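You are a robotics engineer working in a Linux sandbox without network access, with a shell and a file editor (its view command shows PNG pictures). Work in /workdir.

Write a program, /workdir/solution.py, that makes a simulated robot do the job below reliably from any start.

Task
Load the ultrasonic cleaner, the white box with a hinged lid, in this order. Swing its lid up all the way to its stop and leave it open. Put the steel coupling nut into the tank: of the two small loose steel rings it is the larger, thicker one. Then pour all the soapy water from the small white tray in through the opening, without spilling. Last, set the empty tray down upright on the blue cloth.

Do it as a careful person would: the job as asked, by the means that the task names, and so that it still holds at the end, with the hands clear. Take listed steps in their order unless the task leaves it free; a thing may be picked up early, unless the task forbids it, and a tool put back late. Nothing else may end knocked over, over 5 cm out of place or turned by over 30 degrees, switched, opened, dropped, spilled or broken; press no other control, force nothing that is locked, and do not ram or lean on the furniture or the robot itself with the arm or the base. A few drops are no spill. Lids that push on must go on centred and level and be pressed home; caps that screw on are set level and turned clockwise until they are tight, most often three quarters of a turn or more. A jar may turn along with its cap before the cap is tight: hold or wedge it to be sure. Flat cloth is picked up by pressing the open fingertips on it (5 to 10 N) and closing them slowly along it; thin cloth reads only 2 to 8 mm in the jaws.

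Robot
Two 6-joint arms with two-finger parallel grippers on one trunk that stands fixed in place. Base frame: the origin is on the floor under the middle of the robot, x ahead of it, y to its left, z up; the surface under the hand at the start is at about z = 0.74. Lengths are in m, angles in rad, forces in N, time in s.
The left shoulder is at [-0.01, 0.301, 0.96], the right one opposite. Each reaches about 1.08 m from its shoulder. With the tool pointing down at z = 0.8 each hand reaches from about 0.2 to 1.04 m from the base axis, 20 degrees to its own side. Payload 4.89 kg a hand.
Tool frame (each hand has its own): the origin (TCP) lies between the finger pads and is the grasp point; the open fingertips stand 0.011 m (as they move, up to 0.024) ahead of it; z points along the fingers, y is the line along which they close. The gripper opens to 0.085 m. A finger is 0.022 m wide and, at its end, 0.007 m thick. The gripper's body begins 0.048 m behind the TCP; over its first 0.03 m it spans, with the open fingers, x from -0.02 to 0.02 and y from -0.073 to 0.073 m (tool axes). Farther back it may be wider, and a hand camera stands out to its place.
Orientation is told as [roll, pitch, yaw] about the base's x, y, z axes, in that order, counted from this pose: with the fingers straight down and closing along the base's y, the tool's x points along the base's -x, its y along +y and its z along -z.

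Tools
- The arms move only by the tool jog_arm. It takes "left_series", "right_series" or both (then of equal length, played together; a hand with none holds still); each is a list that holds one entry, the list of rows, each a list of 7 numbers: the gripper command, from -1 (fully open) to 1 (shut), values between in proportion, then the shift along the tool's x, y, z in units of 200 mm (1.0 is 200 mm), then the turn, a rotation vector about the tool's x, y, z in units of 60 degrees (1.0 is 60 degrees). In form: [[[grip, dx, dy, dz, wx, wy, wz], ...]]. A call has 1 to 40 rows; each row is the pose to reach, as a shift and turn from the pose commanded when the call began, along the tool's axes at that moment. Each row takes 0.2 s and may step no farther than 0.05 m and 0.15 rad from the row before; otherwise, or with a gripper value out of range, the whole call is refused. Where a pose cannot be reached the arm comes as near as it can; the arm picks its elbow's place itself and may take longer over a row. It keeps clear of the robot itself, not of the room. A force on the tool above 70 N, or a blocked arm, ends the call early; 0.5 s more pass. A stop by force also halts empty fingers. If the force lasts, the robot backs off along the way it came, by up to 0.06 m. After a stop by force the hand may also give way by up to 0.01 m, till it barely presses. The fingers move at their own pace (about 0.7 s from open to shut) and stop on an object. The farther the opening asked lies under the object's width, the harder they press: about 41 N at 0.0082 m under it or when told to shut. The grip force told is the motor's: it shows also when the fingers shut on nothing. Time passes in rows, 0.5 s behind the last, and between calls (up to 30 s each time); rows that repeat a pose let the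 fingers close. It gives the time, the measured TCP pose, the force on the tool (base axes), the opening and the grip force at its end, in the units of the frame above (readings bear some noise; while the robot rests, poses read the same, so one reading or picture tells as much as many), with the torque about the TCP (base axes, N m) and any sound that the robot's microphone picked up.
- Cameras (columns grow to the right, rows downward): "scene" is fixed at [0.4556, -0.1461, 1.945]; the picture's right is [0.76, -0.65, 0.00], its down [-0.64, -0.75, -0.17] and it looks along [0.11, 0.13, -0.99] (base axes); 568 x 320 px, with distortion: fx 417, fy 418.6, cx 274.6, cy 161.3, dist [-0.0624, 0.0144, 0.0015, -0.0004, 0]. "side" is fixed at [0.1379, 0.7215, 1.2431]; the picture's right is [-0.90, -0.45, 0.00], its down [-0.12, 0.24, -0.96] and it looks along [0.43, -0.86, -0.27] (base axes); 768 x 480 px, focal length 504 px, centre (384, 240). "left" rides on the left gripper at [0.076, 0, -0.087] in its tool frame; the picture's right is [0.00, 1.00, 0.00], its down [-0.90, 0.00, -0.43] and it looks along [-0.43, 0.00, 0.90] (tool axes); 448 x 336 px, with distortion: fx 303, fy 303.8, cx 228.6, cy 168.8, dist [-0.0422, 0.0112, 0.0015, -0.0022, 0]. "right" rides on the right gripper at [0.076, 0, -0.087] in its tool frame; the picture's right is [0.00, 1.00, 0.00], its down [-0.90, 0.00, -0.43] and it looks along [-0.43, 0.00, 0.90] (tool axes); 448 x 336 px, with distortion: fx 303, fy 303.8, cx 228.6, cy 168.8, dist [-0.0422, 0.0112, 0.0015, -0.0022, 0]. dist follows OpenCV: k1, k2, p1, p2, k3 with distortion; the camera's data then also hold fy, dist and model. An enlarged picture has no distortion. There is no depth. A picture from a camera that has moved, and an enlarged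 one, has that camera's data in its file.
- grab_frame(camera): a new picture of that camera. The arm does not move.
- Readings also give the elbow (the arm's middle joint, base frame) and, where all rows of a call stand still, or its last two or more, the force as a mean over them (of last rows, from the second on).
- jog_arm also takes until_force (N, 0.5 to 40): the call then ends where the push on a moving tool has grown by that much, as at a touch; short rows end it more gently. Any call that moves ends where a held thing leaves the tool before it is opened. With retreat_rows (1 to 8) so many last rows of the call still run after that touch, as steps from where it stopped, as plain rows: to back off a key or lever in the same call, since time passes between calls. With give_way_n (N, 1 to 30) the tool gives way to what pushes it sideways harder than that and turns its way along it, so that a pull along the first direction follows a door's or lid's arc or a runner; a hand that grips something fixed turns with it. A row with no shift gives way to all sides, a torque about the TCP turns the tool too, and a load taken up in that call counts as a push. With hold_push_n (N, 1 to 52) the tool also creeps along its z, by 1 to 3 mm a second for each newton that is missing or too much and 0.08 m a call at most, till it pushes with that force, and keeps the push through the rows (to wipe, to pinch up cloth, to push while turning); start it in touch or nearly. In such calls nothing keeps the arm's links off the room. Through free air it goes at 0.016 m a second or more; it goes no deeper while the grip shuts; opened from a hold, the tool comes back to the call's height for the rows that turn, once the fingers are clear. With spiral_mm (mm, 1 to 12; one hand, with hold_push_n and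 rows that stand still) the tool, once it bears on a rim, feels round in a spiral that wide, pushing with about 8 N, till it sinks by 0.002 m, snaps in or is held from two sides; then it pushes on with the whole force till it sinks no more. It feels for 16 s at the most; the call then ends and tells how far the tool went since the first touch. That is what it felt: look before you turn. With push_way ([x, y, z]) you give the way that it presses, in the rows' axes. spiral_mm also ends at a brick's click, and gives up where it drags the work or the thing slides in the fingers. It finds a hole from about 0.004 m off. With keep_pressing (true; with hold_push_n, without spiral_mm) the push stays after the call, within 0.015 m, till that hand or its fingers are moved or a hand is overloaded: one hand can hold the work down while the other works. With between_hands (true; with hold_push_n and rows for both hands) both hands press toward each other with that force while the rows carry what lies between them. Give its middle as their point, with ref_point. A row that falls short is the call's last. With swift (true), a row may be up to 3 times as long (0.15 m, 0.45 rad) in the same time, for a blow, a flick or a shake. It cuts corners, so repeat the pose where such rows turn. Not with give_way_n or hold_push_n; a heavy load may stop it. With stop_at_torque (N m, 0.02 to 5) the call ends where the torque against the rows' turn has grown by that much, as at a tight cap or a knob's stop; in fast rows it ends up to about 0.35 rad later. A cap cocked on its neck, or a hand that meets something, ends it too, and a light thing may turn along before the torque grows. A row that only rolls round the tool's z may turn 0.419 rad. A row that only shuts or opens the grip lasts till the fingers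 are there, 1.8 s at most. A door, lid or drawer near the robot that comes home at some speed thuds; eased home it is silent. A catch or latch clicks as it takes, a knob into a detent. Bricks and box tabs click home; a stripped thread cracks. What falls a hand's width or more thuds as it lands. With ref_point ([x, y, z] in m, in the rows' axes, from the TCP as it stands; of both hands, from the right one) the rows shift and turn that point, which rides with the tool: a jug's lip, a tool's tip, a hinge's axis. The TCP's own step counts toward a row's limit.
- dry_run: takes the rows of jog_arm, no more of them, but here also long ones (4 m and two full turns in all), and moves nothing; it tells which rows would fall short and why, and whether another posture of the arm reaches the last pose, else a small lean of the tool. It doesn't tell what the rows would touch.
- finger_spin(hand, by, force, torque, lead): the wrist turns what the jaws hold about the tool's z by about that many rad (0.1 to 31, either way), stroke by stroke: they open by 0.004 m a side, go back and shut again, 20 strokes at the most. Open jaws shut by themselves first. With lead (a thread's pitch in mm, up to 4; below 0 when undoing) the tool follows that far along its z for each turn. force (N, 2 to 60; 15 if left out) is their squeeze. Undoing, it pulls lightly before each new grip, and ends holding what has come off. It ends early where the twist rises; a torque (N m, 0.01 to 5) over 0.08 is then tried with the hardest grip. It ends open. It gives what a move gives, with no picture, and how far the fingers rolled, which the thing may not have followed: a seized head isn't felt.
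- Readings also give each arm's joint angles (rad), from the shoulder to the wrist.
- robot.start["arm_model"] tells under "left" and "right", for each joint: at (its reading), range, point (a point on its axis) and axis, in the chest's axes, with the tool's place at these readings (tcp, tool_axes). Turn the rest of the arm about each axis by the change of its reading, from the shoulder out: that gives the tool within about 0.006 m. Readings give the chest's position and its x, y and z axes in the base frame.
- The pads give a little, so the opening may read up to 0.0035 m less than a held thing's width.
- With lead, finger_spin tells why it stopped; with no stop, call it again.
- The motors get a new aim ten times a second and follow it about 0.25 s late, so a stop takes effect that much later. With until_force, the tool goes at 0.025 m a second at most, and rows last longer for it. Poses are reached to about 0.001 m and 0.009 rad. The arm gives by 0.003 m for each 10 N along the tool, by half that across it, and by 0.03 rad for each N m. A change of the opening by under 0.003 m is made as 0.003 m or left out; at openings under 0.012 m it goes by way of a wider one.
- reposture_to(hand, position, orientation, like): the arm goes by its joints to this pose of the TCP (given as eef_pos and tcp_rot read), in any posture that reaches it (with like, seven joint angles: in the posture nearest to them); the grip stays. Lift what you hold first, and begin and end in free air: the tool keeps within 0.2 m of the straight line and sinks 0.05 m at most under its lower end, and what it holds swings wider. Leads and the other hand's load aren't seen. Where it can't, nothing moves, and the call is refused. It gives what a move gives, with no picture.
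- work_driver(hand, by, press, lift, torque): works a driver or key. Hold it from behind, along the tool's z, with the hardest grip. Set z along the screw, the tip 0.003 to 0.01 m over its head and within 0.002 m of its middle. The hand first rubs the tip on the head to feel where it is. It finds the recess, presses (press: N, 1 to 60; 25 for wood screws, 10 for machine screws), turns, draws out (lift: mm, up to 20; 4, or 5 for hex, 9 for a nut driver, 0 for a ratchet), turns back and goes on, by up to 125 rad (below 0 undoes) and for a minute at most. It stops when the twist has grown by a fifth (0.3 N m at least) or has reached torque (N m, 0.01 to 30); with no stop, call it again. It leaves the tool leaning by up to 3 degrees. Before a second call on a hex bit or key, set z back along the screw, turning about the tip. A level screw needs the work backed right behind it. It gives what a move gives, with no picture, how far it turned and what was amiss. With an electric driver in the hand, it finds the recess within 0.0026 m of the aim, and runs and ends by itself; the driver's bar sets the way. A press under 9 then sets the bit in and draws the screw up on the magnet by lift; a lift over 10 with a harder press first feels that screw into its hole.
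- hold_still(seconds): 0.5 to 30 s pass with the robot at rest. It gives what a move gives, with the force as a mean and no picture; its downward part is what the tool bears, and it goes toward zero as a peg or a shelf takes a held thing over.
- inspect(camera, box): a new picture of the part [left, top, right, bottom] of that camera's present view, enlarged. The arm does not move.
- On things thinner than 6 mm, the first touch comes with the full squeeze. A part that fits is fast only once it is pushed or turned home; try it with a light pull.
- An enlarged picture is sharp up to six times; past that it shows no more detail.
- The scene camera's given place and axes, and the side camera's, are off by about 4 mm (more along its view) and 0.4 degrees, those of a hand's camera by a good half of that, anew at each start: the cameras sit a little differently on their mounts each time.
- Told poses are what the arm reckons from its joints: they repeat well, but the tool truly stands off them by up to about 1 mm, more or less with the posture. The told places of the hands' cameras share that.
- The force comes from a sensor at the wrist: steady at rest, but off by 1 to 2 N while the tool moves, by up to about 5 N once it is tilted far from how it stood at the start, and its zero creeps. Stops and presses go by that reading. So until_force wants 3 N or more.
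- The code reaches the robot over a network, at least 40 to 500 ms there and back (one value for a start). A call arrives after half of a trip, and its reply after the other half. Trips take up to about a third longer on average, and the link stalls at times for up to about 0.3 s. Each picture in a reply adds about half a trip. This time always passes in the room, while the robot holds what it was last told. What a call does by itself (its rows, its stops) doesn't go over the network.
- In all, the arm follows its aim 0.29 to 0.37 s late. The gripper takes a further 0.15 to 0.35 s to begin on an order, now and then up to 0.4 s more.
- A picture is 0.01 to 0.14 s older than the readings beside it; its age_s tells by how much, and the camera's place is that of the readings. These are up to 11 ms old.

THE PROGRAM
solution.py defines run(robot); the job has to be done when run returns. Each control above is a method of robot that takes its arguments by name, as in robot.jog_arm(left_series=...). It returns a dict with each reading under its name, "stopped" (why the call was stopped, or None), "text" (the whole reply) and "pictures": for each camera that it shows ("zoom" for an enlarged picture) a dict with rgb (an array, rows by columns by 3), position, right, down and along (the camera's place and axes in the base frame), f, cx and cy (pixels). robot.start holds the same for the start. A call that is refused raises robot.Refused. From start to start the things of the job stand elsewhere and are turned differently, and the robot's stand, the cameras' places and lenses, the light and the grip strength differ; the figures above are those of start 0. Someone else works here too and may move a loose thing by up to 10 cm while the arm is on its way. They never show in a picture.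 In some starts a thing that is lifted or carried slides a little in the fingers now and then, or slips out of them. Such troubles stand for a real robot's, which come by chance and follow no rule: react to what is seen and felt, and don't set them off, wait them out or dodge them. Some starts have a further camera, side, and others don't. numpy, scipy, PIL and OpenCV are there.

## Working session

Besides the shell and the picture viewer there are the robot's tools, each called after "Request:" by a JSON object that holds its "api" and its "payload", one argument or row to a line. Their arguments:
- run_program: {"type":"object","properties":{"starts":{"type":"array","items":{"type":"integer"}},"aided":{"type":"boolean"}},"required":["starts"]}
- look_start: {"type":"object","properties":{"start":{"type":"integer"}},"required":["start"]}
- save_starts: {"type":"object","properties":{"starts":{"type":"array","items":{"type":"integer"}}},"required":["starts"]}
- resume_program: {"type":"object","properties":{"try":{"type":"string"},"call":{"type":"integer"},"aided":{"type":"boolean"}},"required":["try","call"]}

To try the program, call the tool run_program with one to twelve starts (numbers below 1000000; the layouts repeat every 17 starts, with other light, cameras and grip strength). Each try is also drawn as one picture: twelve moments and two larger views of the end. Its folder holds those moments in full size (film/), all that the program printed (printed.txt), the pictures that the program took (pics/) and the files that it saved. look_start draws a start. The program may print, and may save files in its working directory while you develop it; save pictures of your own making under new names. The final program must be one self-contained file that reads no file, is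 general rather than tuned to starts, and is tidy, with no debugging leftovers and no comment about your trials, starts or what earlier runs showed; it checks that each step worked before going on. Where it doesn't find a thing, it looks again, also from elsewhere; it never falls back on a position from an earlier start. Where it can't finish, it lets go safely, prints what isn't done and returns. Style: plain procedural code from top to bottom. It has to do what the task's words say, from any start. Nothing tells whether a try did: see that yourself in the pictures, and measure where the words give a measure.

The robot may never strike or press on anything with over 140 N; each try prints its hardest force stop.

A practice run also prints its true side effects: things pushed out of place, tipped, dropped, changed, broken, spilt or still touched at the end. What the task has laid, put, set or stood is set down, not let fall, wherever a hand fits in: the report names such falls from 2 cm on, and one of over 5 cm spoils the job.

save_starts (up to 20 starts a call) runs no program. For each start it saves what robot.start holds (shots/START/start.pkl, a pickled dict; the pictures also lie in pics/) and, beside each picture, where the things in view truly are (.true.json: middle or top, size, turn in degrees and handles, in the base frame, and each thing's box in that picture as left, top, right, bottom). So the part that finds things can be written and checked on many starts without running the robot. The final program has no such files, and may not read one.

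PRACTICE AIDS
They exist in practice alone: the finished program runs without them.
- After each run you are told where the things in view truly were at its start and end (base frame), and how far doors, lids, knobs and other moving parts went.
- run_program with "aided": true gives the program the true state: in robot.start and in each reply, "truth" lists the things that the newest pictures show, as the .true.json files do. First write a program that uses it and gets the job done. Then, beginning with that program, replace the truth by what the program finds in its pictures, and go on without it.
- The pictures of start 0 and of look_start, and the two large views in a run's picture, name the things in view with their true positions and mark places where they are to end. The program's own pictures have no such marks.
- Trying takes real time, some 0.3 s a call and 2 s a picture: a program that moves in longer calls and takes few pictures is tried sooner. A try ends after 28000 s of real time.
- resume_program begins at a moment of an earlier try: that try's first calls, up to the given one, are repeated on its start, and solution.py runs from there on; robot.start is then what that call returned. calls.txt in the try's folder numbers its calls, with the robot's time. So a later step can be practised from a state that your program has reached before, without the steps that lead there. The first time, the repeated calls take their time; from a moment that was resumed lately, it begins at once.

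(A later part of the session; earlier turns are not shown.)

Request:
{"api": "run_program", "payload": {
  "starts": [1,2,3,5,6,11],
  "aided": true
}}

```text
start 1: the program ran to its end; ended at 164 s after 75 calls; force stops 0; side effects: none; picture: runs/007_start1/film.png
truly, at the start (base frame, m): ultrasonic cleaner lid middle [0.762, -0.196, 0.867], turned to -0.0 degrees (shut 0.0, open 100.0); coupling nut middle [0.898, 0.042, 0.748], turned -90.0 degrees; ultrasonic cleaner middle [0.771, -0.194, 0.802], turned -92.0 degrees; soapy water tray middle [0.539, -0.163, 0.761], turned 43.0 degrees; wiping cloth middle [0.417, 0.098, 0.741], its own corners [[0.295, 0.224, 0.741], [0.29, -0.015, 0.741], [0.531, -0.022, 0.741], [0.536, 0.217, 0.741]], 100% lying open
truly, at the end (base frame, m): ultrasonic cleaner lid middle [0.895, -0.199, 0.981], turned to 100.0 degrees (shut 0.0, open 100.0); coupling nut middle [0.762, -0.208, 0.789], turned -107.0 degrees; ultrasonic cleaner middle [0.771, -0.194, 0.802], turned -92.0 degrees; soapy water tray middle [0.42, 0.099, 0.762], turned 59.0 degrees; wiping cloth middle [0.417, 0.098, 0.741], its own corners [[0.295, 0.223, 0.741], [0.29, -0.015, 0.741], [0.531, -0.022, 0.741], [0.536, 0.217, 0.741]], 100% lying open; front organiser lid middle [0.697, 0.477, 0.896], turned to -0.0 degrees (shut 0.0, open 100.0); marker pen middle [0.655, 0.225, 0.749], turned -82.0 degrees; blank flange middle [0.752, 0.399, 0.834], turned 30.0 degrees; second organiser lid middle [0.754, 0.477, 0.896], turned to -0.0 degrees (shut 0.0, open 100.0); lab thermometer middle [0.565, 0.1, 0.745], turned -88.0 degrees; flange clamp middle [0.798, 0.392, 0.836], turned -90.0 degrees; blank flange middle [0.754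, 0.451, 0.834], turned -10.0 degrees; flange clamp jaw middle [0.82, 0.392, 0.836], turned to -0.0 degrees (shut 0.0, open 110.0); third organiser lid middle [0.811, 0.477, 0.896], turned to -0.0 degrees (shut 0.0, open 100.0); measuring jug middle [0.64, -0.45, 0.812], turned -70.0 degrees; blank flange middle [0.752, 0.503, 0.834], turned -50.0 degrees
truly, parts that move: ultrasonic cleaner lid turns from 0 (shut) to 100 (open) degrees: -0 at the start, -0 to 100 on the way, 100 at the end; ultrasonic cleaner start key slides from 0 (shut) to 2 (open) mm: -0 at the start, -0 to -0 on the way, -0 at the end; lower rod holder bolt turns from 0 (shut) to 360 (open) degrees: 0 at the start, 0 to 0 on the way, 0 at the end; lower rod holder slides from 0 (shut) to 170 (open) mm: 0 at the start, 0 to 0 on the way, 0 at the end; spare valve knob turns from 0 (shut) to 180 (open) degrees: -0 at the start, -0 to -0 on the way, -0 at the end; dewar bail turns from -152 (shut) to 152 (open) degrees: 150.3 at the start, 150.3 to 150.3 on the way, 150.3 at the end; upper rod holder bolt turns from 0 (shut) to 360 (open) degrees: 0 at the start, 0 to 0 on the way, 0 at the end; front organiser lid turns from 0 (shut) to 100 (open) degrees: -0 at the start, -0 to -0 on the way, -0 at the end
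   1.45  1.97  1.57 -1.51] 
INHAND p35 [  4.2 -42.8  12.9] 88.0 35 0.0029
  right t 123.2 [  0.728  -0.23    0.958  88.5   -35.      0.   ] err mm [ 1.2 -1.3  0.3] deg 0.42 F [-1.4, -0.6, -0.7] T [0.1, -0.15, 0.07] o 0.0029 29.9 q [ 0.27  0.67  0.    1.2   1.67  2.15 -1.2 ] 
INHAND p70 [  3.4 -42.6  12.9] 88.0 70 0.0029
  right t 129.6 [  0.729  -0.185   0.964  88.5   -70.      0.   ] err mm [ 1.6 -1.6  0.2] deg 0.35 F [-2.3, -1.3, 0.6] T [0.21, -0.15, 0.23] o 0.0029 30.1 q [ 0.43  1.    0.    0.74  0.85  2.57 -0.6 ] 
INHAND p105 [  3.8 -42.1  12.4] -91.0 105 0.0029
  right t 136.4 [ 0.726 -0.273  0.93  88.5   35.     0.   ] err mm [ 1.5 -1.3  0.1] deg 0.34 F [0.3, 0.5, -0.1] T [-0.09, 0.1, 0.09] o 0.0029 30.3 q [-0.19  0.51  0.    1.57  1.97  0.97 -1.77] 
INHAND t7 [  3.9 -41.9  13.4] 88.0 0 0.0029
INHAND l2 [  3.9 -41.9  13.4] 88.0 0 0.0029
  right t 142.4 [ 0.378  0.115  0.935 60.    35.     0.   ] err mm [ 2.1 -0.4 -1.6] deg 0.18 F [0.2, -0.6, -0.7] T [0.09, 0.08, 0.09] o 0.0029 29.9 q [ 0.75  0.29  0.    2.12  3.    1.4  -0.25] 
INHAND t8 [  4.5 -41.8  13.3] 60.0 0 0.0029
  right t 146.0 [ 0.378  0.115  0.8   60.    35.     0.   ] err mm [ 2.5 -0.3 -1.5] deg 0.21 F [0.5, -0.1, 0.4] T [-0.05, 0.17, 0.1] o 0.0029 30.1 q [ 0.75  0.61  0.    2.17  3.37  1.4  -0.25] 
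INHAND t9 [  4.4 -42.4  13.5] 60.0 0 0.0029
  right t 150.9 [ 0.378  0.115  0.769 60.    35.     0.   ] err mm [ 3.  -1.   6.6] deg 0.37 F [0.4, -0.2, 0.2] T [0.08, 0.06, 0.06] o 0.0029 30.1 q [ 0.74  0.68  0.    2.17  3.44  1.4  -0.25] stopped in row 19 (right hand): the force on the tool changed by as much as was asked; the commanded pose now lies on the row's line, as far along as the tool got
INHAND t10 [  4.  -41.5  13.5] 60.0 0 0.0029
  right t 153.2 [ 0.381  0.114  0.775 60.    35.     0.   ] err mm [-0.7  0.6  0.2] deg 0.32 F [0.7, -0.5, 0.2] T [0.05, 0.15, 0.12] o 0.0347 0.0 q [ 0.74  0.67  0.    2.16  3.42  1.4  -0.25] 
  right t 156.6 [ 0.378  0.115  0.925 60.    35.     0.   ] err mm [-0.2  0.3 -0.2] deg 0.32 F [0.8, -0.5, 0.1] T [0.07, 0.13, 0.12] o 0.0347 0.1 q [ 0.75  0.3   0.    2.13  3.02  1.4  -0.24] 
  right t 159.2 [ 0.427  0.115  1.05  60.     0.     0.   ] err mm [ 0.4  0.7 -0.4] deg 0.17 F [0.7, 0.0, -0.1] T [0.02, 0.11, -0.01] o 0.0851 0.1 q [ 0.76  0.36  0.    1.38  1.74  1.57 -0.28] 
  right t 164.0 [ 0.45 -0.3   1.15  0.    0.    0.  ] err mm [-0.5  0.6  0.7] deg 0.31 F [0.1, 0.4, 0.5] T [-0.05, 0.03, 0.02] o 0.0851 0.0 q [-0.04 -0.25  0.    1.77  1.51  1.57 -0.04]

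start 2: the program ran to its end; ended at 145 s after 75 calls; force stops 0; side effects: none; picture: runs/007_start2/film.png
truly, at the start (base frame, m): ultrasonic cleaner lid middle [0.762, -0.246, 0.867], turned to -0.0 degrees (shut 0.0, open 100.0); coupling nut middle [0.898, -0.007, 0.748], turned -90.0 degrees; ultrasonic cleaner middle [0.771, -0.244, 0.802], turned -91.0 degrees; soapy water tray middle [0.534, -0.292, 0.761], turned -141.0 degrees; wiping cloth middle [0.417, 0.048, 0.741], its own corners [[0.294, 0.174, 0.741], [0.29, -0.065, 0.741], [0.531, -0.072, 0.741], [0.536, 0.167, 0.741]], 100% lying open
truly, at the end (base frame, m): ultrasonic cleaner lid middle [0.895, -0.249, 0.981], turned to 100.0 degrees (shut 0.0, open 100.0); coupling nut middle [0.763, -0.257, 0.789], turned -107.0 degrees; ultrasonic cleaner middle [0.771, -0.244, 0.802], turned -91.0 degrees; soapy water tray middle [0.418, 0.048, 0.762], turned -120.0 degrees; wiping cloth middle [0.417, 0.048, 0.741], its own corners [[0.294, 0.174, 0.741], [0.29, -0.065, 0.741], [0.531, -0.072, 0.741], [0.536, 0.167, 0.741]], 100% lying open; front organiser lid middle [0.697, 0.427, 0.896], turned to -0.0 degrees (shut 0.0, open 100.0); second organiser lid middle [0.754, 0.427, 0.896], turned to -0.0 degrees (shut 0.0, open 100.0); blank flange middle [0.752, 0.349, 0.834], turned 30.0 degrees; blank flange middle [0.753, 0.401, 0.834], turned -10.0 degrees; third organiser lid middle [0.811, 0.427, 0.896], turned to -0.0 degrees (shut 0.0, open 100.0); marker pen middle [0.655, 0.175, 0.749], turned -82.0 degrees; flange clamp jaw middle [0.819, 0.342, 0.836], turned to -0.0 degrees (shut 0.0, open 110.0); lid middle [0.59, 0.51, 0.829], turned -90.0 degrees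; blank flange middle [0.751, 0.453, 0.834], turned -50.0 degrees; lab thermometer middle [0.565, 0.05, 0.745], turned -88.0 degrees; rear organiser lid middle [0.868, 0.427, 0.896], turned to -0.0 degrees (shut 0.0, open 100.0)
truly, parts that move: ultrasonic cleaner lid turns from 0 (shut) to 100 (open) degrees: -0 at the start, -0 to 100 on the way, 100 at the end; front organiser lid turns from 0 (shut) to 100 (open) degrees: -0 at the start, -0 to -0 on the way, -0 at the end; ultrasonic cleaner start key slides from 0 (shut) to 2 (open) mm: -0 at the start, -0 to -0 on the way, -0 at the end; lower rod holder bolt turns from 0 (shut) to 360 (open) degrees: 0 at the start, 0 to 0 on the way, 0 at the end; lower rod holder slides from 0 (shut) to 170 (open) mm: 0 at the start, 0 to 0 on the way, 0 at the end; spare valve knob turns from 0 (shut) to 180 (open) degrees: -0 at the start, -0 to -0 on the way, -0 at the end; dewar bail turns from -152 (shut) to 152 (open) degrees: 150.3 at the start, 150.3 to 150.3 on the way, 150.3 at the end; upper rod holder bolt turns from 0 (shut) to 360 (open) degrees: 0 at the start, 0 to 0 on the way, 0 at the end
.49  0.    1.48  1.98  1.57 -1.58] 
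INHAND p35 [  5.3 -42.6  13.7] -91.0 35 0.0029
  right t 108.0 [  0.728  -0.28    0.958  88.5   -35.      0.   ] err mm [0.7 0.4 1.2] deg 0.24 F [-3.2, -1.7, -1.3] T [0.17, -0.36, 0.23] o 0.0029 22.7 q [ 0.21  0.62  0.    1.29  1.75  2.16 -1.28] 
INHAND p70 [  5.1 -42.2  13.7] -91.0 70 0.0029
  right t 113.9 [  0.729  -0.235   0.964  88.5   -70.      0.   ] err mm [1.  0.2 1. ] deg 0.27 F [-4.2, -1.5, 0.6] T [0.26, -0.22, 0.47] o 0.0029 23.0 q [ 0.38  0.9   0.    0.94  1.01  2.62 -0.68] 
INHAND p105 [  5.7 -41.6  14. ] 89.0 105 0.0029
  right t 120.2 [ 0.726 -0.323  0.93  88.5   35.     0.   ] err mm [0.5 0.5 1.1] deg 0.47 F [4.3, 2.2, 0.4] T [-0.32, 0.53, 0.38] o 0.0029 21.9 q [-0.26  0.51  0.    1.56  1.91  0.98 -1.86] 
INHAND t7 [  5.3 -41.9  13.9] -92.0 0 0.0029
INHAND l2 [  5.3 -41.9  13.9] -92.0 0 0.0029
  right t 125.5 [ 0.378  0.065  0.935 60.    35.     0.   ] err mm [1.9 0.7 0.3] deg 0.32 F [3.3, 1.3, -0.1] T [-0.16, 0.43, 0.2] o 0.0029 22.8 q [ 0.66  0.2   0.    2.24  3.01  1.36 -0.32] 
INHAND t8 [  5.7 -42.5  13.7] -120.0 0 0.0029
  right t 128.6 [ 0.378  0.065  0.8   60.    35.     0.   ] err mm [1.8 1.4 0.6] deg 0.32 F [3.6, 1.8, -0.5] T [-0.19, 0.46, 0.22] o 0.0029 22.5 q [ 0.67  0.56  0.    2.29  3.43  1.36 -0.32] 
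INHAND t9 [  5.6 -42.4  14.1] -120.0 0 0.0029
  right t 133.2 [ 0.378  0.065  0.769 60.    35.     0.   ] err mm [2.7 1.6 8.1] deg 0.27 F [3.5, 1.3, 0.3] T [-0.13, 0.44, 0.21] o 0.0029 23.1 q [ 0.66  0.64  0.    2.28  3.5   1.36 -0.32] stopped in row 19 (right hand): the force on the tool changed by as much as was asked; the commanded pose now lies on the row's line, as far along as the tool got
INHAND t10 [  6.1 -41.8  13.7] -120.0 0 0.0029
  right t 135.0 [ 0.38   0.066  0.777 60.    35.     0.   ] err mm [-0.3 -0.3  0. ] deg 0.32 F [3.0, 1.3, 0.2] T [-0.14, 0.35, 0.17] o 0.0348 0.1 q [ 0.66  0.64  0.    2.28  3.5   1.36 -0.32] 
  right t 138.1 [ 0.378  0.065  0.925 60.    35.     0.   ] err mm [-0.9 -1.  -0.5] deg 0.27 F [3.4, 1.8, -0.4] T [-0.16, 0.4, 0.19] o 0.0348 0.0 q [ 0.66  0.22  0.    2.26  3.05  1.36 -0.32] 
  right t 140.4 [ 0.427  0.065  1.05  60.     0.     0.   ] err mm [-0.3 -0.5  0.1] deg 0.12 F [-0.1, 0.1, -0.8] T [-0.01, -0.02, 0.0] o 0.0851 0.1 q [ 0.7   0.26  0.    1.52  1.78  1.57 -0.35] 
  right t 144.4 [ 0.45 -0.3   1.15  0.    0.    0.  ] err mm [ 0.  -1.  -0.9] deg 0.32 F [0.4, 0.9, -0.5] T [-0.1, 0.05, 0.0] o 0.0851 0.0 q [-0.04 -0.25  0.    1.78  1.52  1.57 -0.04]

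start 3: the program ran to its end; ended at 170 s after 75 calls; force stops 0; side effects: none; picture: runs/007_start3/film.png
truly, at the start (base frame, m): ultrasonic cleaner lid middle [0.812, -0.196, 0.867], turned to -0.0 degrees (shut 0.0, open 100.0); coupling nut middle [0.948, 0.042, 0.748], turned -90.0 degrees; ultrasonic cleaner middle [0.821, -0.194, 0.802], turned -92.0 degrees; soapy water tray middle [0.591, -0.139, 0.761], turned -100.0 degrees; wiping cloth middle [0.467, 0.098, 0.741], its own corners [[0.345, 0.224, 0.741], [0.34, -0.015, 0.741], [0.581, -0.022, 0.741], [0.586, 0.217, 0.741]], 100% lying open
truly, at the end (base frame, m): ultrasonic cleaner lid middle [0.945, -0.199, 0.981], turned to 100.0 degrees (shut 0.0, open 100.0); coupling nut middle [0.813, -0.207, 0.789], turned -107.0 degrees; ultrasonic cleaner middle [0.821, -0.194, 0.802], turned -92.0 degrees; soapy water tray middle [0.47, 0.098, 0.762], turned -120.0 degrees; wiping cloth middle [0.467, 0.098, 0.741], its own corners [[0.345, 0.224, 0.741], [0.34, -0.015, 0.741], [0.581, -0.022, 0.741], [0.586, 0.217, 0.741]], 100% lying open; centring ring middle [0.747, 0.373, 0.832], turned 70.0 degrees; front organiser lid middle [0.747, 0.477, 0.896], turned to -0.0 degrees (shut 0.0, open 100.0); centring ring middle [0.745, 0.425, 0.832], turned 30.0 degrees; marker pen middle [0.705, 0.225, 0.749], turned -82.0 degrees; lab thermometer middle [0.615, 0.1, 0.745], turned -88.0 degrees; blank flange middle [0.802, 0.399, 0.834], turned 30.0 degrees; second organiser lid middle [0.804, 0.477, 0.896], turned to -0.0 degrees (shut 0.0, open 100.0); centring ring middle [0.747, 0.477, 0.832], turned -10.0 degrees; blank flange middle [0.804, 0.451, 0.834], turned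 -10.0 degrees; third organiser lid middle [0.861, 0.477, 0.896], turned to -0.0 degrees (shut 0.0, open 100.0); measuring jug middle [0.69, -0.45, 0.812], turned -70.0 degrees
truly, parts that move: ultrasonic cleaner lid turns from 0 (shut) to 100 (open) degrees: -0 at the start, -0 to 100 on the way, 100 at the end; ultrasonic cleaner start key slides from 0 (shut) to 2 (open) mm: -0 at the start, -0 to -0 on the way, -0 at the end; lower rod holder bolt turns from 0 (shut) to 360 (open) degrees: 0 at the start, 0 to 0 on the way, 0 at the end; lower rod holder slides from 0 (shut) to 170 (open) mm: 0 at the start, 0 to 0 on the way, 0 at the end; upper rod holder bolt turns from 0 (shut) to 360 (open) degrees: 0 at the start, 0 to 0 on the way, 0 at the end; spare valve knob turns from 0 (shut) to 180 (open) degrees: -0 at the start, -0 to -0 on the way, -0 at the end; dewar bail turns from -152 (shut) to 152 (open) degrees: 150.3 at the start, 150.3 to 150.3 on the way, 150.3 at the end; front organiser lid turns from 0 (shut) to 100 (open) degrees: -0 at the start, -0 to -0 on the way, -0 at the end
.    1.27  1.9   1.57 -1.51] 
INHAND p35 [  5.5 -42.2  14.7] -92.0 35 0.0029
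  right t 127.9 [  0.778  -0.23    0.958  88.5   -35.      0.   ] err mm [0.9 0.1 1.4] deg 0.28 F [-0.2, -0.4, -1.3] T [0.03, -0.02, 0.0] o 0.0029 16.2 q [ 0.26  0.78  0.    1.    1.59  2.15 -1.23] 
INHAND p70 [  4.9 -43.   15.2] -91.0 70 0.0029
  right t 134.4 [  0.779  -0.185   0.964  88.5   -70.      0.   ] err mm [0.7 0.2 0.8] deg 0.33 F [0.6, 0.0, -0.6] T [0.06, 0.03, -0.13] o 0.0029 16.6 q [ 0.41  1.18  0.    0.39  0.71  2.59 -0.63] 
INHAND p105 [  5.2 -43.1  14.8] 89.0 105 0.0029
  right t 141.3 [ 0.776 -0.273  0.93  88.5   35.     0.   ] err mm [1.6 0.1 1.7] deg 0.49 F [0.9, -0.7, -1.4] T [0.13, 0.14, 0.09] o 0.0029 16.5 q [-0.18  0.62  0.    1.4   1.91  0.96 -1.75] 
INHAND t7 [  5.3 -42.8  14.6] -92.0 0 0.0029
INHAND l2 [  5.3 -42.8  14.6] -92.0 0 0.0029
  right t 147.5 [ 0.428  0.115  0.935 60.    35.     0.   ] err mm [ 2.1  0.3 -0.1] deg 0.18 F [0.6, -1.3, -0.8] T [0.17, 0.08, 0.08] o 0.0029 16.0 q [ 0.68  0.34  0.    2.04  2.96  1.36 -0.31] 
INHAND t8 [  5.5 -43.   14.4] -120.0 0 0.0029
  right t 151.2 [ 0.428  0.115  0.8   60.    35.     0.   ] err mm [2.3 0.5 0.1] deg 0.18 F [1.1, -1.8, -1.7] T [0.27, 0.13, 0.15] o 0.0029 16.4 q [ 0.68  0.64  0.    2.09  3.31  1.36 -0.31] 
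INHAND t9 [  5.2 -42.4  14.9] -120.0 0 0.0029
  right t 156.4 [ 0.428  0.115  0.769 60.    35.     0.   ] err mm [2.4 0.6 7.7] deg 0.30 F [0.1, -1.4, 1.1] T [0.3, -0.14, 0.02] o 0.0029 16.4 q [ 0.68  0.7   0.    2.09  3.36  1.36 -0.31] stopped in row 19 (right hand): the force on the tool changed by as much as was asked; the commanded pose now lies on the row's line, as far along as the tool got
INHAND t10 [  4.4 -43.3  14.5] -120.0 0 0.0029
  right t 158.7 [ 0.43   0.116  0.776 60.    35.     0.   ] err mm [-0.1 -0.2  0. ] deg 0.20 F [0.4, -1.2, -0.1] T [0.12, 0.06, 0.06] o 0.0348 0.1 q [ 0.68  0.69  0.    2.08  3.35  1.36 -0.31] 
  right t 162.1 [ 0.428  0.115  0.925 60.    35.     0.   ] err mm [ 0.3 -0.2  0.4] deg 0.20 F [0.4, -2.3, -0.6] T [0.29, 0.04, 0.09] o 0.0348 0.1 q [ 0.68  0.35  0.    2.05  2.98  1.36 -0.3 ] 
  right t 164.6 [ 0.477  0.115  1.05  60.     0.     0.   ] err mm [ 0.1 -0.1  0. ] deg 0.27 F [0.2, -0.3, -0.4] T [0.05, 0.02, -0.01] o 0.0852 0.2 q [ 0.71  0.43  0.    1.28  1.71  1.57 -0.34] 
  right t 169.5 [ 0.45 -0.3   1.15  0.    0.    0.  ] err mm [-1.1 -0.3  0.1] deg 0.26 F [1.0, 0.0, 0.4] T [0.01, 0.13, -0.01] o 0.0852 0.2 q [-0.04 -0.26  0.    1.77  1.52  1.57 -0.04]

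start 5: the program ran to its end; ended at 150 s after 75 calls; force stops 0; side effects: none; picture: runs/007_start5/film.png
truly, at the start (base frame, m): ultrasonic cleaner lid middle [0.712, -0.196, 0.867], turned to -0.0 degrees (shut 0.0, open 100.0); coupling nut middle [0.848, 0.042, 0.748], turned -90.0 degrees; ultrasonic cleaner middle [0.721, -0.194, 0.802], turned -92.0 degrees; soapy water tray middle [0.505, -0.175, 0.761], turned 79.0 degrees; wiping cloth middle [0.367, 0.098, 0.741], its own corners [[0.245, 0.224, 0.741], [0.24, -0.015, 0.741], [0.481, -0.022, 0.741], [0.486, 0.217, 0.741]], 100% lying open
truly, at the end (base frame, m): ultrasonic cleaner lid middle [0.845, -0.199, 0.981], turned to 100.0 degrees (shut 0.0, open 100.0); coupling nut middle [0.712, -0.206, 0.789], turned -107.0 degrees; ultrasonic cleaner middle [0.721, -0.194, 0.802], turned -92.0 degrees; soapy water tray middle [0.368, 0.098, 0.762], turned 60.0 degrees; wiping cloth middle [0.367, 0.098, 0.741], its own corners [[0.245, 0.224, 0.741], [0.24, -0.015, 0.741], [0.481, -0.022, 0.741], [0.486, 0.217, 0.741]], 100% lying open; front organiser lid middle [0.647, 0.477, 0.896], turned to -0.0 degrees (shut 0.0, open 100.0); blank flange middle [0.702, 0.399, 0.834], turned 30.0 degrees; second organiser lid middle [0.704, 0.477, 0.896], turned to -0.0 degrees (shut 0.0, open 100.0); marker pen middle [0.605, 0.225, 0.749], turned -82.0 degrees; flange clamp middle [0.748, 0.392, 0.836], turned -90.0 degrees; flange clamp jaw middle [0.77, 0.392, 0.836], turned to -0.0 degrees (shut 0.0, open 110.0); third organiser lid middle [0.761, 0.477, 0.896], turned to -0.0 degrees (shut 0.0, open 100.0); blank flange middle [0.704, 0.451, 0.834], turned -10.0 degrees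; measuring jug middle [0.59, -0.45, 0.812], turned -70.0 degrees; lab thermometer middle [0.515, 0.1, 0.745], turned -88.0 degrees; hose nozzle middle [0.816, 0.399, 0.851], turned 30.0 degrees
truly, parts that move: ultrasonic cleaner lid turns from 0 (shut) to 100 (open) degrees: -0 at the start, -0 to 100 on the way, 100 at the end; front organiser lid turns from 0 (shut) to 100 (open) degrees: -0 at the start, -0 to -0 on the way, -0 at the end; ultrasonic cleaner start key slides from 0 (shut) to 2 (open) mm: -0 at the start, -0 to -0 on the way, -0 at the end; lower rod holder bolt turns from 0 (shut) to 360 (open) degrees: 0 at the start, 0 to 0 on the way, 0 at the end; lower rod holder slides from 0 (shut) to 170 (open) mm: 0 at the start, 0 to 0 on the way, 0 at the end; upper rod holder bolt turns from 0 (shut) to 360 (open) degrees: 0 at the start, 0 to 0 on the way, 0 at the end; spare valve knob turns from 0 (shut) to 180 (open) degrees: -0 at the start, -0 to -0 on the way, -0 at the end; dewar bail turns from -152 (shut) to 152 (open) degrees: 150.3 at the start, 150.3 to 150.3 on the way, 150.3 at the end
.5 ] 
INHAND p35 [  3.7 -42.5  13.8] 88.0 35 0.0028
  right t 112.0 [  0.678  -0.23    0.958  88.5   -35.      0.   ] err mm [ 0.8 -0.4  0.8] deg 0.34 F [0.3, -0.7, -1.1] T [0.06, 0.14, 0.0] o 0.0028 22.6 q [ 0.3   0.56  0.    1.38  1.72  2.15 -1.18] 
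INHAND p70 [  4.  -42.   13.9] 88.0 70 0.0028
  right t 118.0 [  0.679  -0.185   0.964  88.5   -70.      0.   ] err mm [ 1.2 -0.5  0.6] deg 0.33 F [0.8, -2.1, -0.5] T [0.16, 0.21, -0.09] o 0.0028 21.8 q [ 0.46  0.88  0.    0.96  0.92  2.55 -0.57] 
INHAND p105 [  4.  -42.5  13.7] -92.0 105 0.0028
  right t 124.5 [ 0.676 -0.273  0.93  88.5   35.     0.   ] err mm [ 0.6 -0.9  0.6] deg 0.35 F [-0.4, 2.3, -2.3] T [-0.08, -0.04, -0.09] o 0.0028 22.3 q [-0.21  0.4   0.    1.73  2.02  0.97 -1.79] 
INHAND t7 [  3.7 -42.8  14.2] 88.0 0 0.0028
INHAND l2 [  3.7 -42.8  14.2] 88.0 0 0.0028
  right t 129.9 [ 0.328  0.115  0.935 60.    35.     0.   ] err mm [ 0.6 -0.  -1.6] deg 0.23 F [-0.7, 1.3, -1.6] T [-0.03, -0.14, -0.14] o 0.0028 21.3 q [ 0.83  0.24  0.    2.19  3.03  1.45 -0.18] 
INHAND t8 [  3.5 -42.8  14.1] 60.0 0 0.0028
  right t 133.1 [ 0.328  0.115  0.8   60.    35.     0.   ] err mm [ 1.1 -0.6 -1.6] deg 0.23 F [-1.5, 1.5, -1.2] T [-0.13, -0.18, -0.21] o 0.0028 22.2 q [ 0.83  0.59  0.    2.24  3.42  1.45 -0.18] 
INHAND t9 [  4.  -42.6  13.7] 60.0 0 0.0028
  right t 137.5 [ 0.328  0.115  0.769 60.    35.     0.   ] err mm [ 1.3 -0.3  7.3] deg 0.23 F [-0.8, 1.3, -0.4] T [-0.01, -0.18, -0.16] o 0.0028 21.9 q [ 0.83  0.65  0.    2.23  3.48  1.45 -0.18] stopped in row 18 (right hand): the force on the tool changed by as much as was asked; the commanded pose now lies on the row's line, as far along as the tool got
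INHAND t10 [  3.8 -42.   14.3] 60.0 0 0.0028
  right t 139.3 [ 0.329  0.115  0.776 60.    35.     0.   ] err mm [0.1 0.1 0. ] deg 0.23 F [-0.7, 1.4, -1.0] T [-0.04, -0.14, -0.14] o 0.0349 0.0 q [ 0.83  0.65  0.    2.23  3.48  1.45 -0.18] 
  right t 142.5 [ 0.328  0.115  0.925 60.    35.     0.   ] err mm [ 0.3 -0.4  0. ] deg 0.23 F [-1.2, 0.9, -0.8] T [-0.02, -0.2, -0.16] o 0.0349 0.0 q [ 0.83  0.26  0.    2.2   3.05  1.45 -0.18] 
  right t 144.9 [ 0.377  0.115  1.05  60.     0.     0.   ] err mm [-0.3 -0.6  0.2] deg 0.27 F [-0.4, 0.1, -0.6] T [-0.03, -0.04, -0.01] o 0.0853 0.1 q [ 0.82  0.29  0.    1.47  1.76  1.57 -0.22] 
  right t 149.5 [ 0.45 -0.3   1.15  0.    0.    0.  ] err mm [-1.9 -1.3  0.2] deg 0.33 F [0.0, 0.0, -1.4] T [-0.01, 0.05, -0.03] o 0.0853 0.1 q [-0.04 -0.26  0.    1.78  1.52  1.57 -0.04]

start 6: the program crashed; ended at 132 s after 67 calls; force stops 0; side effects: soap tray is still touched; picture: runs/007_start6/film.png
truly, at the start (base frame, m): ultrasonic cleaner lid middle [0.812, -0.146, 0.867], turned to -0.0 degrees (shut 0.0, open 100.0); coupling nut middle [0.948, 0.093, 0.748], turned -90.0 degrees; ultrasonic cleaner middle [0.821, -0.144, 0.802], turned -91.0 degrees; soapy water tray middle [0.598, -0.108, 0.761], turned 139.0 degrees; wiping cloth middle [0.467, 0.148, 0.741], its own corners [[0.344, 0.274, 0.741], [0.34, 0.035, 0.741], [0.581, 0.028, 0.741], [0.586, 0.267, 0.741]], 100% lying open
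truly, at the end (base frame, m): ultrasonic cleaner lid middle [0.945, -0.149, 0.981], turned to 100.0 degrees (shut 0.0, open 100.0); coupling nut middle [0.812, -0.158, 0.789], turned -107.0 degrees; ultrasonic cleaner middle [0.821, -0.144, 0.802], turned -91.0 degrees; soapy water tray middle [0.729, -0.002, 0.918], turned 112.0 degrees; wiping cloth middle [0.467, 0.148, 0.741], its own corners [[0.344, 0.274, 0.741], [0.34, 0.035, 0.741], [0.581, 0.028, 0.741], [0.586, 0.267, 0.741]], 100% lying open; ultrasonic cleaner start key middle [0.804, -0.043, 0.815], slid to -0.0 (shut 0.0, open 0.002); spare lead plug middle [0.834, -0.008, 0.748], turned -90.0 degrees; lab thermometer middle [0.615, 0.15, 0.745], turned -88.0 degrees; method sheet middle [0.834, 0.104, 0.74], its own corners [[0.707, 0.197, 0.74], [0.705, 0.015, 0.74], [0.962, 0.011, 0.74], [0.964, 0.193, 0.74]], 100% lying open; steel ferrule middle [0.905, 0.097, 0.744], turned -90.0 degrees; tied mains lead middle [0.957, 0.006, 0.748]; twist tie middle [0.971, 0.004, 0.751], turned -90.0 degrees; spare valve knob middle [0.903, 0.182, 0.755], turned to -0.0 degrees (shut 0.0, open 180.0); marker pen middle [0.705, 0.275, 0.749], turned -82.0 degrees; small quartz wool tuft middle [0.986, -0.026, 0.753]; spare angle valve middle [0.96, 0.189, 0.775], turned 30.0 degrees
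truly, parts that move: ultrasonic cleaner lid turns from 0 (shut) to 100 (open) degrees: -0 at the start, -0 to 100 on the way, 100 at the end; ultrasonic cleaner start key slides from 0 (shut) to 2 (open) mm: -0 at the start, -0 to -0 on the way, -0 at the end; lower rod holder bolt turns from 0 (shut) to 360 (open) degrees: 0 at the start, 0 to 0 on the way, 0 at the end; lower rod holder slides from 0 (shut) to 170 (open) mm: 0 at the start, 0 to 0 on the way, 0 at the end; spare valve knob turns from 0 (shut) to 180 (open) degrees: -0 at the start, -0 to -0 on the way, -0 at the end; dewar bail turns from -152 (shut) to 152 (open) degrees: 150.3 at the start, 150.3 to 150.3 on the way, 150.3 at the end; upper rod holder bolt turns from 0 (shut) to 360 (open) degrees: 0 at the start, 0 to 0 on the way, 0 at the end; front organiser lid turns from 0 (shut) to 100 (open) degrees: -0 at the start, -0 to -0 on the way, -0 at the end
1.95 2.53 2.14 1.15] 
INHAND t5 [ 5.7 42.2 13.2] 139.0 0 0.0028
  right t 103.9 [  0.781  -0.063   0.93  -91.5    35.      0.   ] err mm [ 1.8 -1.4  1.1] deg 0.25 F [-1.2, 0.7, -0.2] T [0.04, -0.01, 0.07] o 0.0028 37.1 q [0.44 1.11 0.   0.44 1.24 2.11 2.13] 
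INHAND t6 [ 5.1 42.7 13.8] 89.0 0 0.0028
  right t 110.1 [  0.78   -0.072   0.937 -91.5     0.      0.   ] err mm [ 1.9 -1.   1.3] deg 0.60 F [-0.2, 0.6, -1.4] T [-0.05, 0.05, -0.03] o 0.0028 37.6 q [0.28 0.8  0.   0.97 1.78 1.58 1.88] 
INHAND p35 [ 4.9 42.4 14. ] 88.0 35 0.0028
  right t 116.2 [  0.779  -0.106   0.958 -91.5   -35.      0.   ] err mm [ 1.4 -1.8  1.1] deg 0.48 F [1.4, 1.2, -2.4] T [0.0, 0.14, 0.1] o 0.0028 36.9 q [0.06 0.66 0.   1.29 2.01 0.96 1.68] 
INHAND p70 [ 5.1 42.7 13.6] 88.0 70 0.0028
  right t 122.4 [  0.778  -0.151   0.964 -91.5   -70.      0.   ] err mm [ 1.8 -1.2  1. ] deg 0.32 F [1.8, 2.8, -3.3] T [0.24, -0.01, 0.22] o 0.0028 36.6 q [-0.13  0.7   0.    1.44  1.87  0.36  1.28] 
INHAND p105 [ 5.3 42.5 13. ] -92.0 105 0.0028
  right t 128.9 [  0.781  -0.063   0.93  -91.5    35.      0.   ] err mm [ 1.7 -1.2  1.2] deg 0.27 F [-0.7, 0.2, 0.4] T [0.06, -0.01, 0.04] o 0.0028 36.7 q [0.44 1.11 0.   0.44 1.24 2.11 2.13] 
INHAND t7 [ 6.  42.7 13.3] 88.0 0 0.0028
INHAND l2 [ 6.  42.7 13.3] 88.0 0 0.0028
  right t 131.8 [  0.455   0.107   0.935 -10.     35.      0.   ] err mm [ 233.4 -121.7   -3.3] deg 58.20 F [-0.7, 0.0, 1.6] T [0.19, 0.06, 0.05] o 0.0028 36.5 q [0.58 0.79 0.   1.09 1.74 2.17 1.81] 
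INHAND t8 [ 5.2 42.7 13.2] 112.0 0 0.0028
Traceback (most recent call last):
  File "solution.py", line 146, in run
    move('right',g+0.025*UP,speed=0.1); shot('right','t9')
    ~~~~^^^^^^^^^^^^^^^^^^^^^^^^^^^^^^
  File "solution.py", line 37, in move
    return play(h,[a+(b-a)*(1-np.cos(np.pi*i/n))/2 for i in range(1,n+1)]+[b]*hold,**kw)
  File "solution.py", line 21, in play
    S.last=r=S.robot.jog_arm(**{h+'_series':[np.array(rows).tolist()]},**kw)
             ~~~~~~~~~~~~~~~^^^^^^^^^^^^^^^^^^^^^^^^^^^^^^^^^^^^^^^^^^^^^^^^
Refused: row 1 steps farther than a row can; nothing moved

start 11: the program ran to its end; ended at 142 s after 75 calls; force stops 0; side effects: none; picture: runs/007_start11/film.png
truly, at the start (base frame, m): ultrasonic cleaner lid middle [0.712, -0.246, 0.867], turned to -0.0 degrees (shut 0.0, open 100.0); coupling nut middle [0.848, -0.007, 0.748], turned -90.0 degrees; ultrasonic cleaner middle [0.721, -0.244, 0.802], turned -91.0 degrees; soapy water tray middle [0.528, -0.231, 0.761], turned -86.0 degrees; wiping cloth middle [0.367, 0.048, 0.741], its own corners [[0.244, 0.174, 0.741], [0.24, -0.065, 0.741], [0.481, -0.072, 0.741], [0.486, 0.167, 0.741]], 100% lying open
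truly, at the end (base frame, m): ultrasonic cleaner lid middle [0.845, -0.249, 0.981], turned to 100.0 degrees (shut 0.0, open 100.0); coupling nut middle [0.712, -0.258, 0.789], turned -103.0 degrees; ultrasonic cleaner middle [0.721, -0.244, 0.802], turned -91.0 degrees; soapy water tray middle [0.368, 0.049, 0.762], turned -10.0 degrees; wiping cloth middle [0.367, 0.048, 0.741], its own corners [[0.244, 0.174, 0.741], [0.24, -0.065, 0.741], [0.481, -0.072, 0.741], [0.486, 0.167, 0.741]], 100% lying open; front organiser lid middle [0.647, 0.427, 0.896], turned to -0.0 degrees (shut 0.0, open 100.0); second organiser lid middle [0.704, 0.427, 0.896], turned to -0.0 degrees (shut 0.0, open 100.0); blank flange middle [0.702, 0.349, 0.834], turned 30.0 degrees; third organiser lid middle [0.761, 0.427, 0.896], turned to -0.0 degrees (shut 0.0, open 100.0); flange clamp middle [0.748, 0.342, 0.836], turned -90.0 degrees; blank flange middle [0.703, 0.401, 0.834], turned -10.0 degrees; marker pen middle [0.605, 0.175, 0.749], turned -82.0 degrees; blank flange middle [0.701, 0.453, 0.834], turned -50.0 degrees; rear organiser lid middle [0.818, 0.427, 0.896], turned to -0.0 degrees (shut 0.0, open 100.0); flange clamp middle [0.746, 0.43, 0.836], turned -90.0 degrees; hose nozzle middle [0.815, 0.349, 0.851], turned 30.0 degrees
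truly, parts that move: ultrasonic cleaner lid turns from 0 (shut) to 100 (open) degrees: -0 at the start, -0 to 100 on the way, 100 at the end; front organiser lid turns from 0 (shut) to 100 (open) degrees: -0 at the start, -0 to -0 on the way, -0 at the end; second organiser lid turns from 0 (shut) to 100 (open) degrees: -0 at the start, -0 to -0 on the way, -0 at the end; ultrasonic cleaner start key slides from 0 (shut) to 2 (open) mm: -0 at the start, -0 to -0 on the way, -0 at the end; lower rod holder bolt turns from 0 (shut) to 360 (open) degrees: 0 at the start, 0 to 0 on the way, 0 at the end; lower rod holder slides from 0 (shut) to 170 (open) mm: 0 at the start, 0 to 0 on the way, 0 at the end; upper rod holder bolt turns from 0 (shut) to 360 (open) degrees: 0 at the start, 0 to 0 on the way, 0 at the end; spare valve knob turns from 0 (shut) to 180 (open) degrees: -0 at the start, -0 to -0 on the way, -0 at the end
3 q [0.18 0.48 0.   1.51 1.98 1.57 1.78] 
INHAND p35 [ 4.1 43.4 14.1] -92.0 35 0.0028
  right t 106.7 [  0.679  -0.206   0.958 -91.5   -35.      0.   ] err mm [ 0.1 -0.7 -0.6] deg 0.16 F [-0.2, 3.6, 0.5] T [-0.57, 0.06, 0.0] o 0.0028 16.5 q [-0.1   0.4   0.    1.68  2.03  0.96  1.48] 
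INHAND p70 [ 4.  43.1 14.4] -92.0 70 0.0028
  right t 112.5 [  0.678  -0.251   0.964 -91.5   -70.      0.   ] err mm [ 0.1 -0.7  0. ] deg 0.17 F [-1.1, 6.5, 1.9] T [-0.65, 0.04, -0.1] o 0.0028 16.8 q [-0.31  0.49  0.    1.7   1.53  0.45  0.86] 
INHAND p105 [ 4.  43.2 14.9] 88.0 105 0.0028
  right t 118.7 [  0.681  -0.163   0.93  -91.5    35.      0.   ] err mm [ 0.6 -0.6 -0.4] deg 0.30 F [2.4, -2.7, -0.4] T [0.34, 0.32, -0.2] o 0.0028 15.7 q [0.38 0.67 0.   1.26 1.66 2.12 2.06] 
INHAND t7 [ 3.4 43.  14.1] -92.0 0 0.0028
INHAND l2 [ 3.4 43.  14.1] -92.0 0 0.0028
  right t 123.5 [  0.355   0.007   0.935 -10.     35.      0.   ] err mm [ 0.5  0.4 -0.1] deg 0.36 F [-0.5, 1.0, -1.6] T [-0.13, -0.15, -0.06] o 0.0028 16.4 q [0.95 0.2  0.   2.14 2.63 2.12 1.05] 
INHAND t8 [ 3.6 43.3 14.2] -10.0 0 0.0028
  right t 126.5 [  0.355   0.007   0.8   -10.     35.      0.   ] err mm [ 0.7  0.1 -0.5] deg 0.36 F [-1.1, 0.5, -1.0] T [-0.06, -0.2, -0.01] o 0.0028 16.2 q [0.95 0.52 0.   2.22 3.03 2.12 1.04] 
INHAND t9 [ 3.2 42.7 15.2] -10.0 0 0.0028
  right t 131.0 [  0.355   0.007   0.769 -10.     35.      0.   ] err mm [ 0.6 -0.1  7.8] deg 0.31 F [0.7, 0.4, 2.0] T [-0.02, 0.12, -0.06] o 0.0028 16.7 q [0.95 0.58 0.   2.22 3.09 2.12 1.04] stopped in row 19 (right hand): the force on the tool changed by as much as was asked; the commanded pose now lies on the row's line, as far along as the tool got
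INHAND t10 [ 3.3 42.7 13.8] -10.0 0 0.0028
  right t 132.6 [  0.355   0.007   0.776 -10.     35.      0.   ] err mm [-0.3 -0.1 -0.2] deg 0.36 F [0.1, 1.3, -0.4] T [-0.13, -0.04, -0.11] o 0.0347 0.1 q [0.95 0.58 0.   2.23 3.11 2.11 1.03] 
  right t 135.7 [  0.355   0.007   0.925 -10.     35.      0.   ] err mm [-0.3 -0.3 -0.5] deg 0.36 F [-0.3, 0.6, -0.8] T [-0.07, -0.13, -0.05] o 0.0347 0.1 q [0.95 0.21 0.   2.16 2.68 2.11 1.03] 
  right t 137.9 [  0.387   0.045   1.05  -10.      0.      0.   ] err mm [-0.7 -0.1 -0.4] deg 0.33 F [0.9, 0.7, 0.0] T [-0.1, 0.14, -0.02] o 0.0851 0.0 q [0.72 0.16 0.   1.64 1.8  1.57 0.89] 
  right t 141.8 [ 0.45 -0.3   1.15  0.    0.    0.  ] err mm [-0.3 -0.2 -1. ] deg 0.47 F [-0.2, 0.6, 0.8] T [-0.1, 0.0, -0.01] o 0.0851 0.0 q [-0.04 -0.26  0.    1.78  1.53  1.57 -0.04]
```

```bash
cd /workdir; for d in $(ls -d runs/* | tail -6); do echo == $d; grep -E "MOVED|INHAND|stopped|Error|ound" $d/printed.txt | cut -c1-200; done
```

```text
== runs/007_start1
INHAND n5 [-5.3 -0.  20.2] -90.0 180 0.0333
INHAND n6 [-5.7  0.4 20.7] -90.0 180 0.0333
INHAND n7 [-5.4  0.1 20.6] -107.0 180 0.0333
INHAND n8 [-5.3  0.8 20.9] -107.0 180 0.0333
  left t 68.7 [  0.759  -0.206   0.8   -22.     25.    180.   ] err mm [ 0.1 -0.1 10.5] deg 0.14 F [1.8, -1.2, -2.0] T [0.09, 0.03, 0.01] o 0.0333 34.5 q [ 0.61  1.12  0.    0.87  2.42  1.66 -2.93] st
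INHAND n9 [-5.3  0.8 20.2] -107.0 180 0.0333
INHAND t4 [  4.3 -42.7  13.3] 43.0 0 0.0029
INHAND t4b [  3.9 -42.1  13.6] 43.0 0 0.0029
INHAND t5 [  4.2 -42.   13.4] 43.0 0 0.0029
INHAND t6 [  3.8 -42.8  13.2] 88.0 0 0.0029
INHAND p35 [  4.2 -42.8  12.9] 88.0 35 0.0029
INHAND p70 [  3.4 -42.6  12.9] 88.0 70 0.0029
INHAND p105 [  3.8 -42.1  12.4] -91.0 105 0.0029
INHAND t7 [  3.9 -41.9  13.4] 88.0 0 0.0029
INHAND l2 [  3.9 -41.9  13.4] 88.0 0 0.0029
INHAND t8 [  4.5 -41.8  13.3] 60.0 0 0.0029
INHAND t9 [  4.4 -42.4  13.5] 60.0 0 0.0029
  right t 150.9 [ 0.378  0.115  0.769 60.    35.     0.   ] err mm [ 3.  -1.   6.6] deg 0.37 F [0.4, -0.2, 0.2] T [0.08, 0.06, 0.06] o 0.0029 30.1 q [ 0.74  0.68  0.    2.17  3.44  1.4  -0.25] stopped
INHAND t10 [  4.  -41.5  13.5] 60.0 0 0.0029
== runs/007_start11
INHAND n5 [-4.9  0.9 20.4] -90.0 180 0.0333
INHAND n6 [-4.6  0.9 20.7] -90.0 180 0.0333
INHAND n7 [-4.9  0.8 21.1] -107.0 180 0.0333
INHAND n8 [-4.2  0.7 20.8] -107.0 180 0.0333
  left t 59.0 [  0.709  -0.256   0.8   -22.     25.    180.   ] err mm [-0.3 -0.1 10.5] deg 0.19 F [0.5, -0.5, 1.4] T [0.09, 0.14, 0.01] o 0.0333 21.5 q [ 0.7   1.12  0.    0.86  2.4   1.7  -2.86] sto
INHAND n9 [-4.9  0.6 20.3] -104.0 180 0.0333
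INHAND t4 [ 3.9 43.4 14.1] -86.0 0 0.0028
INHAND t4b [ 4.3 43.8 14.4] -86.0 0 0.0028
INHAND t5 [ 3.9 43.  15.2] -86.0 0 0.0028
INHAND t6 [ 3.5 43.2 14.2] -92.0 0 0.0028
INHAND p35 [ 4.1 43.4 14.1] -92.0 35 0.0028
INHAND p70 [ 4.  43.1 14.4] -92.0 70 0.0028
INHAND p105 [ 4.  43.2 14.9] 88.0 105 0.0028
INHAND t7 [ 3.4 43.  14.1] -92.0 0 0.0028
INHAND l2 [ 3.4 43.  14.1] -92.0 0 0.0028
INHAND t8 [ 3.6 43.3 14.2] -10.0 0 0.0028
INHAND t9 [ 3.2 42.7 15.2] -10.0 0 0.0028
  right t 131.0 [  0.355   0.007   0.769 -10.     35.      0.   ] err mm [ 0.6 -0.1  7.8] deg 0.31 F [0.7, 0.4, 2.0] T [-0.02, 0.12, -0.06] o 0.0028 16.7 q [0.95 0.58 0.   2.22 3.09 2.12 1.04] stopped
INHAND t10 [ 3.3 42.7 13.8] -10.0 0 0.0028
== runs/007_start2
INHAND n5 [-5.6 -0.1 20.9] -90.0 180 0.0333
INHAND n6 [-4.7 -0.7 20.7] -90.0 180 0.0333
INHAND n7 [-5.2 -0.6 21.2] -107.0 180 0.0333
INHAND n8 [-5.3 -0.4 21.4] -107.0 180 0.0333
  left t 60.6 [  0.759  -0.256   0.8   -22.     25.    180.   ] err mm [ 0.3  0.1 10.8] deg 0.11 F [0.9, -0.6, 0.4] T [0.08, 0.11, 0.04] o 0.0333 28.1 q [ 0.66  1.23  0.    0.63  2.28  1.69 -2.89] sto
INHAND n9 [-4.9 -0.2 20.6] -107.0 180 0.0333
INHAND t4 [  5.5 -42.5  13.7] -141.0 0 0.0029
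INHAND t4b [  5.9 -41.7  13.7] -141.0 0 0.0029
INHAND t5 [  6.5 -42.1  14.1] -141.0 0 0.0029
INHAND t6 [  5.4 -41.8  14.4] -91.0 0 0.0029
INHAND p35 [  5.3 -42.6  13.7] -91.0 35 0.0029
INHAND p70 [  5.1 -42.2  13.7] -91.0 70 0.0029
INHAND p105 [  5.7 -41.6  14. ] 89.0 105 0.0029
INHAND t7 [  5.3 -41.9  13.9] -92.0 0 0.0029
INHAND l2 [  5.3 -41.9  13.9] -92.0 0 0.0029
INHAND t8 [  5.7 -42.5  13.7] -120.0 0 0.0029
INHAND t9 [  5.6 -42.4  14.1] -120.0 0 0.0029
  right t 133.2 [ 0.378  0.065  0.769 60.    35.     0.   ] err mm [2.7 1.6 8.1] deg 0.27 F [3.5, 1.3, 0.3] T [-0.13, 0.44, 0.21] o 0.0029 23.1 q [ 0.66  0.64  0.    2.28  3.5   1.36 -0.32] stopped in
INHAND t10 [  6.1 -41.8  13.7] -120.0 0 0.0029
== runs/007_start3
INHAND n5 [-4.4  1.5 20.1] -90.0 180 0.0336
INHAND n6 [-4.6  1.  20.6] -90.0 180 0.0336
INHAND n7 [-4.2  0.8 20.2] -107.0 180 0.0336
INHAND n8 [-4.3  0.1 20.7] -107.0 180 0.0336
  left t 70.8 [  0.809  -0.206   0.8   -22.     25.    180.   ] err mm [0.1 0.8 9.9] deg 0.30 F [-0.3, 0.4, 1.1] T [-0.06, 0.02, -0.04] o 0.0331 20.6 q [ 0.58  1.24  0.    0.62  2.29  1.66 -2.96] stop
INHAND n9 [-4.2  0.5 20. ] -107.0 180 0.0331
INHAND t4 [  4.9 -42.6  14.7] -100.0 0 0.0029
INHAND t4b [  5.3 -43.   14.9] -100.0 0 0.0029
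INHAND t5 [  5.  -42.4  14.2] -100.0 0 0.0029
INHAND t6 [  5.2 -43.   14. ] -91.0 0 0.0029
INHAND p35 [  5.5 -42.2  14.7] -92.0 35 0.0029
INHAND p70 [  4.9 -43.   15.2] -91.0 70 0.0029
INHAND p105 [  5.2 -43.1  14.8] 89.0 105 0.0029
INHAND t7 [  5.3 -42.8  14.6] -92.0 0 0.0029
INHAND l2 [  5.3 -42.8  14.6] -92.0 0 0.0029
INHAND t8 [  5.5 -43.   14.4] -120.0 0 0.0029
INHAND t9 [  5.2 -42.4  14.9] -120.0 0 0.0029
  right t 156.4 [ 0.428  0.115  0.769 60.    35.     0.   ] err mm [2.4 0.6 7.7] deg 0.30 F [0.1, -1.4, 1.1] T [0.3, -0.14, 0.02] o 0.0029 16.4 q [ 0.68  0.7   0.    2.09  3.36  1.36 -0.31] stopped in
INHAND t10 [  4.4 -43.3  14.5] -120.0 0 0.0029
== runs/007_start5
INHAND n5 [-5.7 -0.1 20.6] -90.0 180 0.0332
INHAND n6 [-5.1  0.1 21.1] -90.0 180 0.0332
INHAND n7 [-5.4 -0.1 20.4] -107.0 180 0.0332
INHAND n8 [-5.6 -0.5 20.1] -107.0 180 0.0332
  left t 62.2 [  0.709  -0.206   0.8   -22.     25.    180.   ] err mm [ 0.   0.6 10.8] deg 0.24 F [-0.3, -1.0, 0.7] T [0.13, -0.04, 0.1] o 0.0332 26.5 q [ 0.65  1.02  0.    1.06  2.5   1.68 -2.9 ] st
INHAND n9 [-5.7 -0.3 20.3] -107.0 180 0.0332
INHAND t4 [  4.  -42.1  14.2] 79.0 0 0.0028
INHAND t4b [  3.4 -42.1  14.4] 79.0 0 0.0028
INHAND t5 [  3.6 -42.9  14.3] 79.0 0 0.0028
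INHAND t6 [  3.7 -42.2  14.2] 88.0 0 0.0028
INHAND p35 [  3.7 -42.5  13.8] 88.0 35 0.0028
INHAND p70 [  4.  -42.   13.9] 88.0 70 0.0028
INHAND p105 [  4.  -42.5  13.7] -92.0 105 0.0028
INHAND t7 [  3.7 -42.8  14.2] 88.0 0 0.0028
INHAND l2 [  3.7 -42.8  14.2] 88.0 0 0.0028
INHAND t8 [  3.5 -42.8  14.1] 60.0 0 0.0028
INHAND t9 [  4.  -42.6  13.7] 60.0 0 0.0028
  right t 137.5 [ 0.328  0.115  0.769 60.    35.     0.   ] err mm [ 1.3 -0.3  7.3] deg 0.23 F [-0.8, 1.3, -0.4] T [-0.01, -0.18, -0.16] o 0.0028 21.9 q [ 0.83  0.65  0.    2.23  3.48  1.45 -0.18] sto
INHAND t10 [  3.8 -42.   14.3] 60.0 0 0.0028
== runs/007_start6
INHAND n5 [-6.   0.5 20.6] -90.0 180 0.0332
INHAND n6 [-5.6 -0.1 20.3] -90.0 180 0.0332
INHAND n7 [-5.7 -0.1 20.7] -107.0 180 0.0332
INHAND n8 [-5.7 -0.1 21. ] -107.0 180 0.0332
  left t 65.1 [  0.809  -0.156   0.8   -22.     25.    180.   ] err mm [ 0.5 -0.  11. ] deg 0.17 F [-1.2, -0.5, 2.2] T [0.07, -0.12, 0.08] o 0.0332 41.9 q [ 0.53  1.13  0.    0.84  2.4   1.63 -3.01] s
INHAND n9 [-6.1  1.  21.4] -107.0 180 0.0332
INHAND t4 [ 6.2 41.7 13.2] 139.0 0 0.0028
INHAND t4b [ 5.3 42.2 13.3] 139.0 0 0.0028
INHAND t5 [ 5.7 42.2 13.2] 139.0 0 0.0028
INHAND t6 [ 5.1 42.7 13.8] 89.0 0 0.0028
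INHAND p35 [ 4.9 42.4 14. ] 88.0 35 0.0028
INHAND p70 [ 5.1 42.7 13.6] 88.0 70 0.0028
INHAND p105 [ 5.3 42.5 13. ] -92.0 105 0.0028
INHAND t7 [ 6.  42.7 13.3] 88.0 0 0.0028
INHAND l2 [ 6.  42.7 13.3] 88.0 0 0.0028
INHAND t8 [ 5.2 42.7 13.2] 112.0 0 0.0028
```

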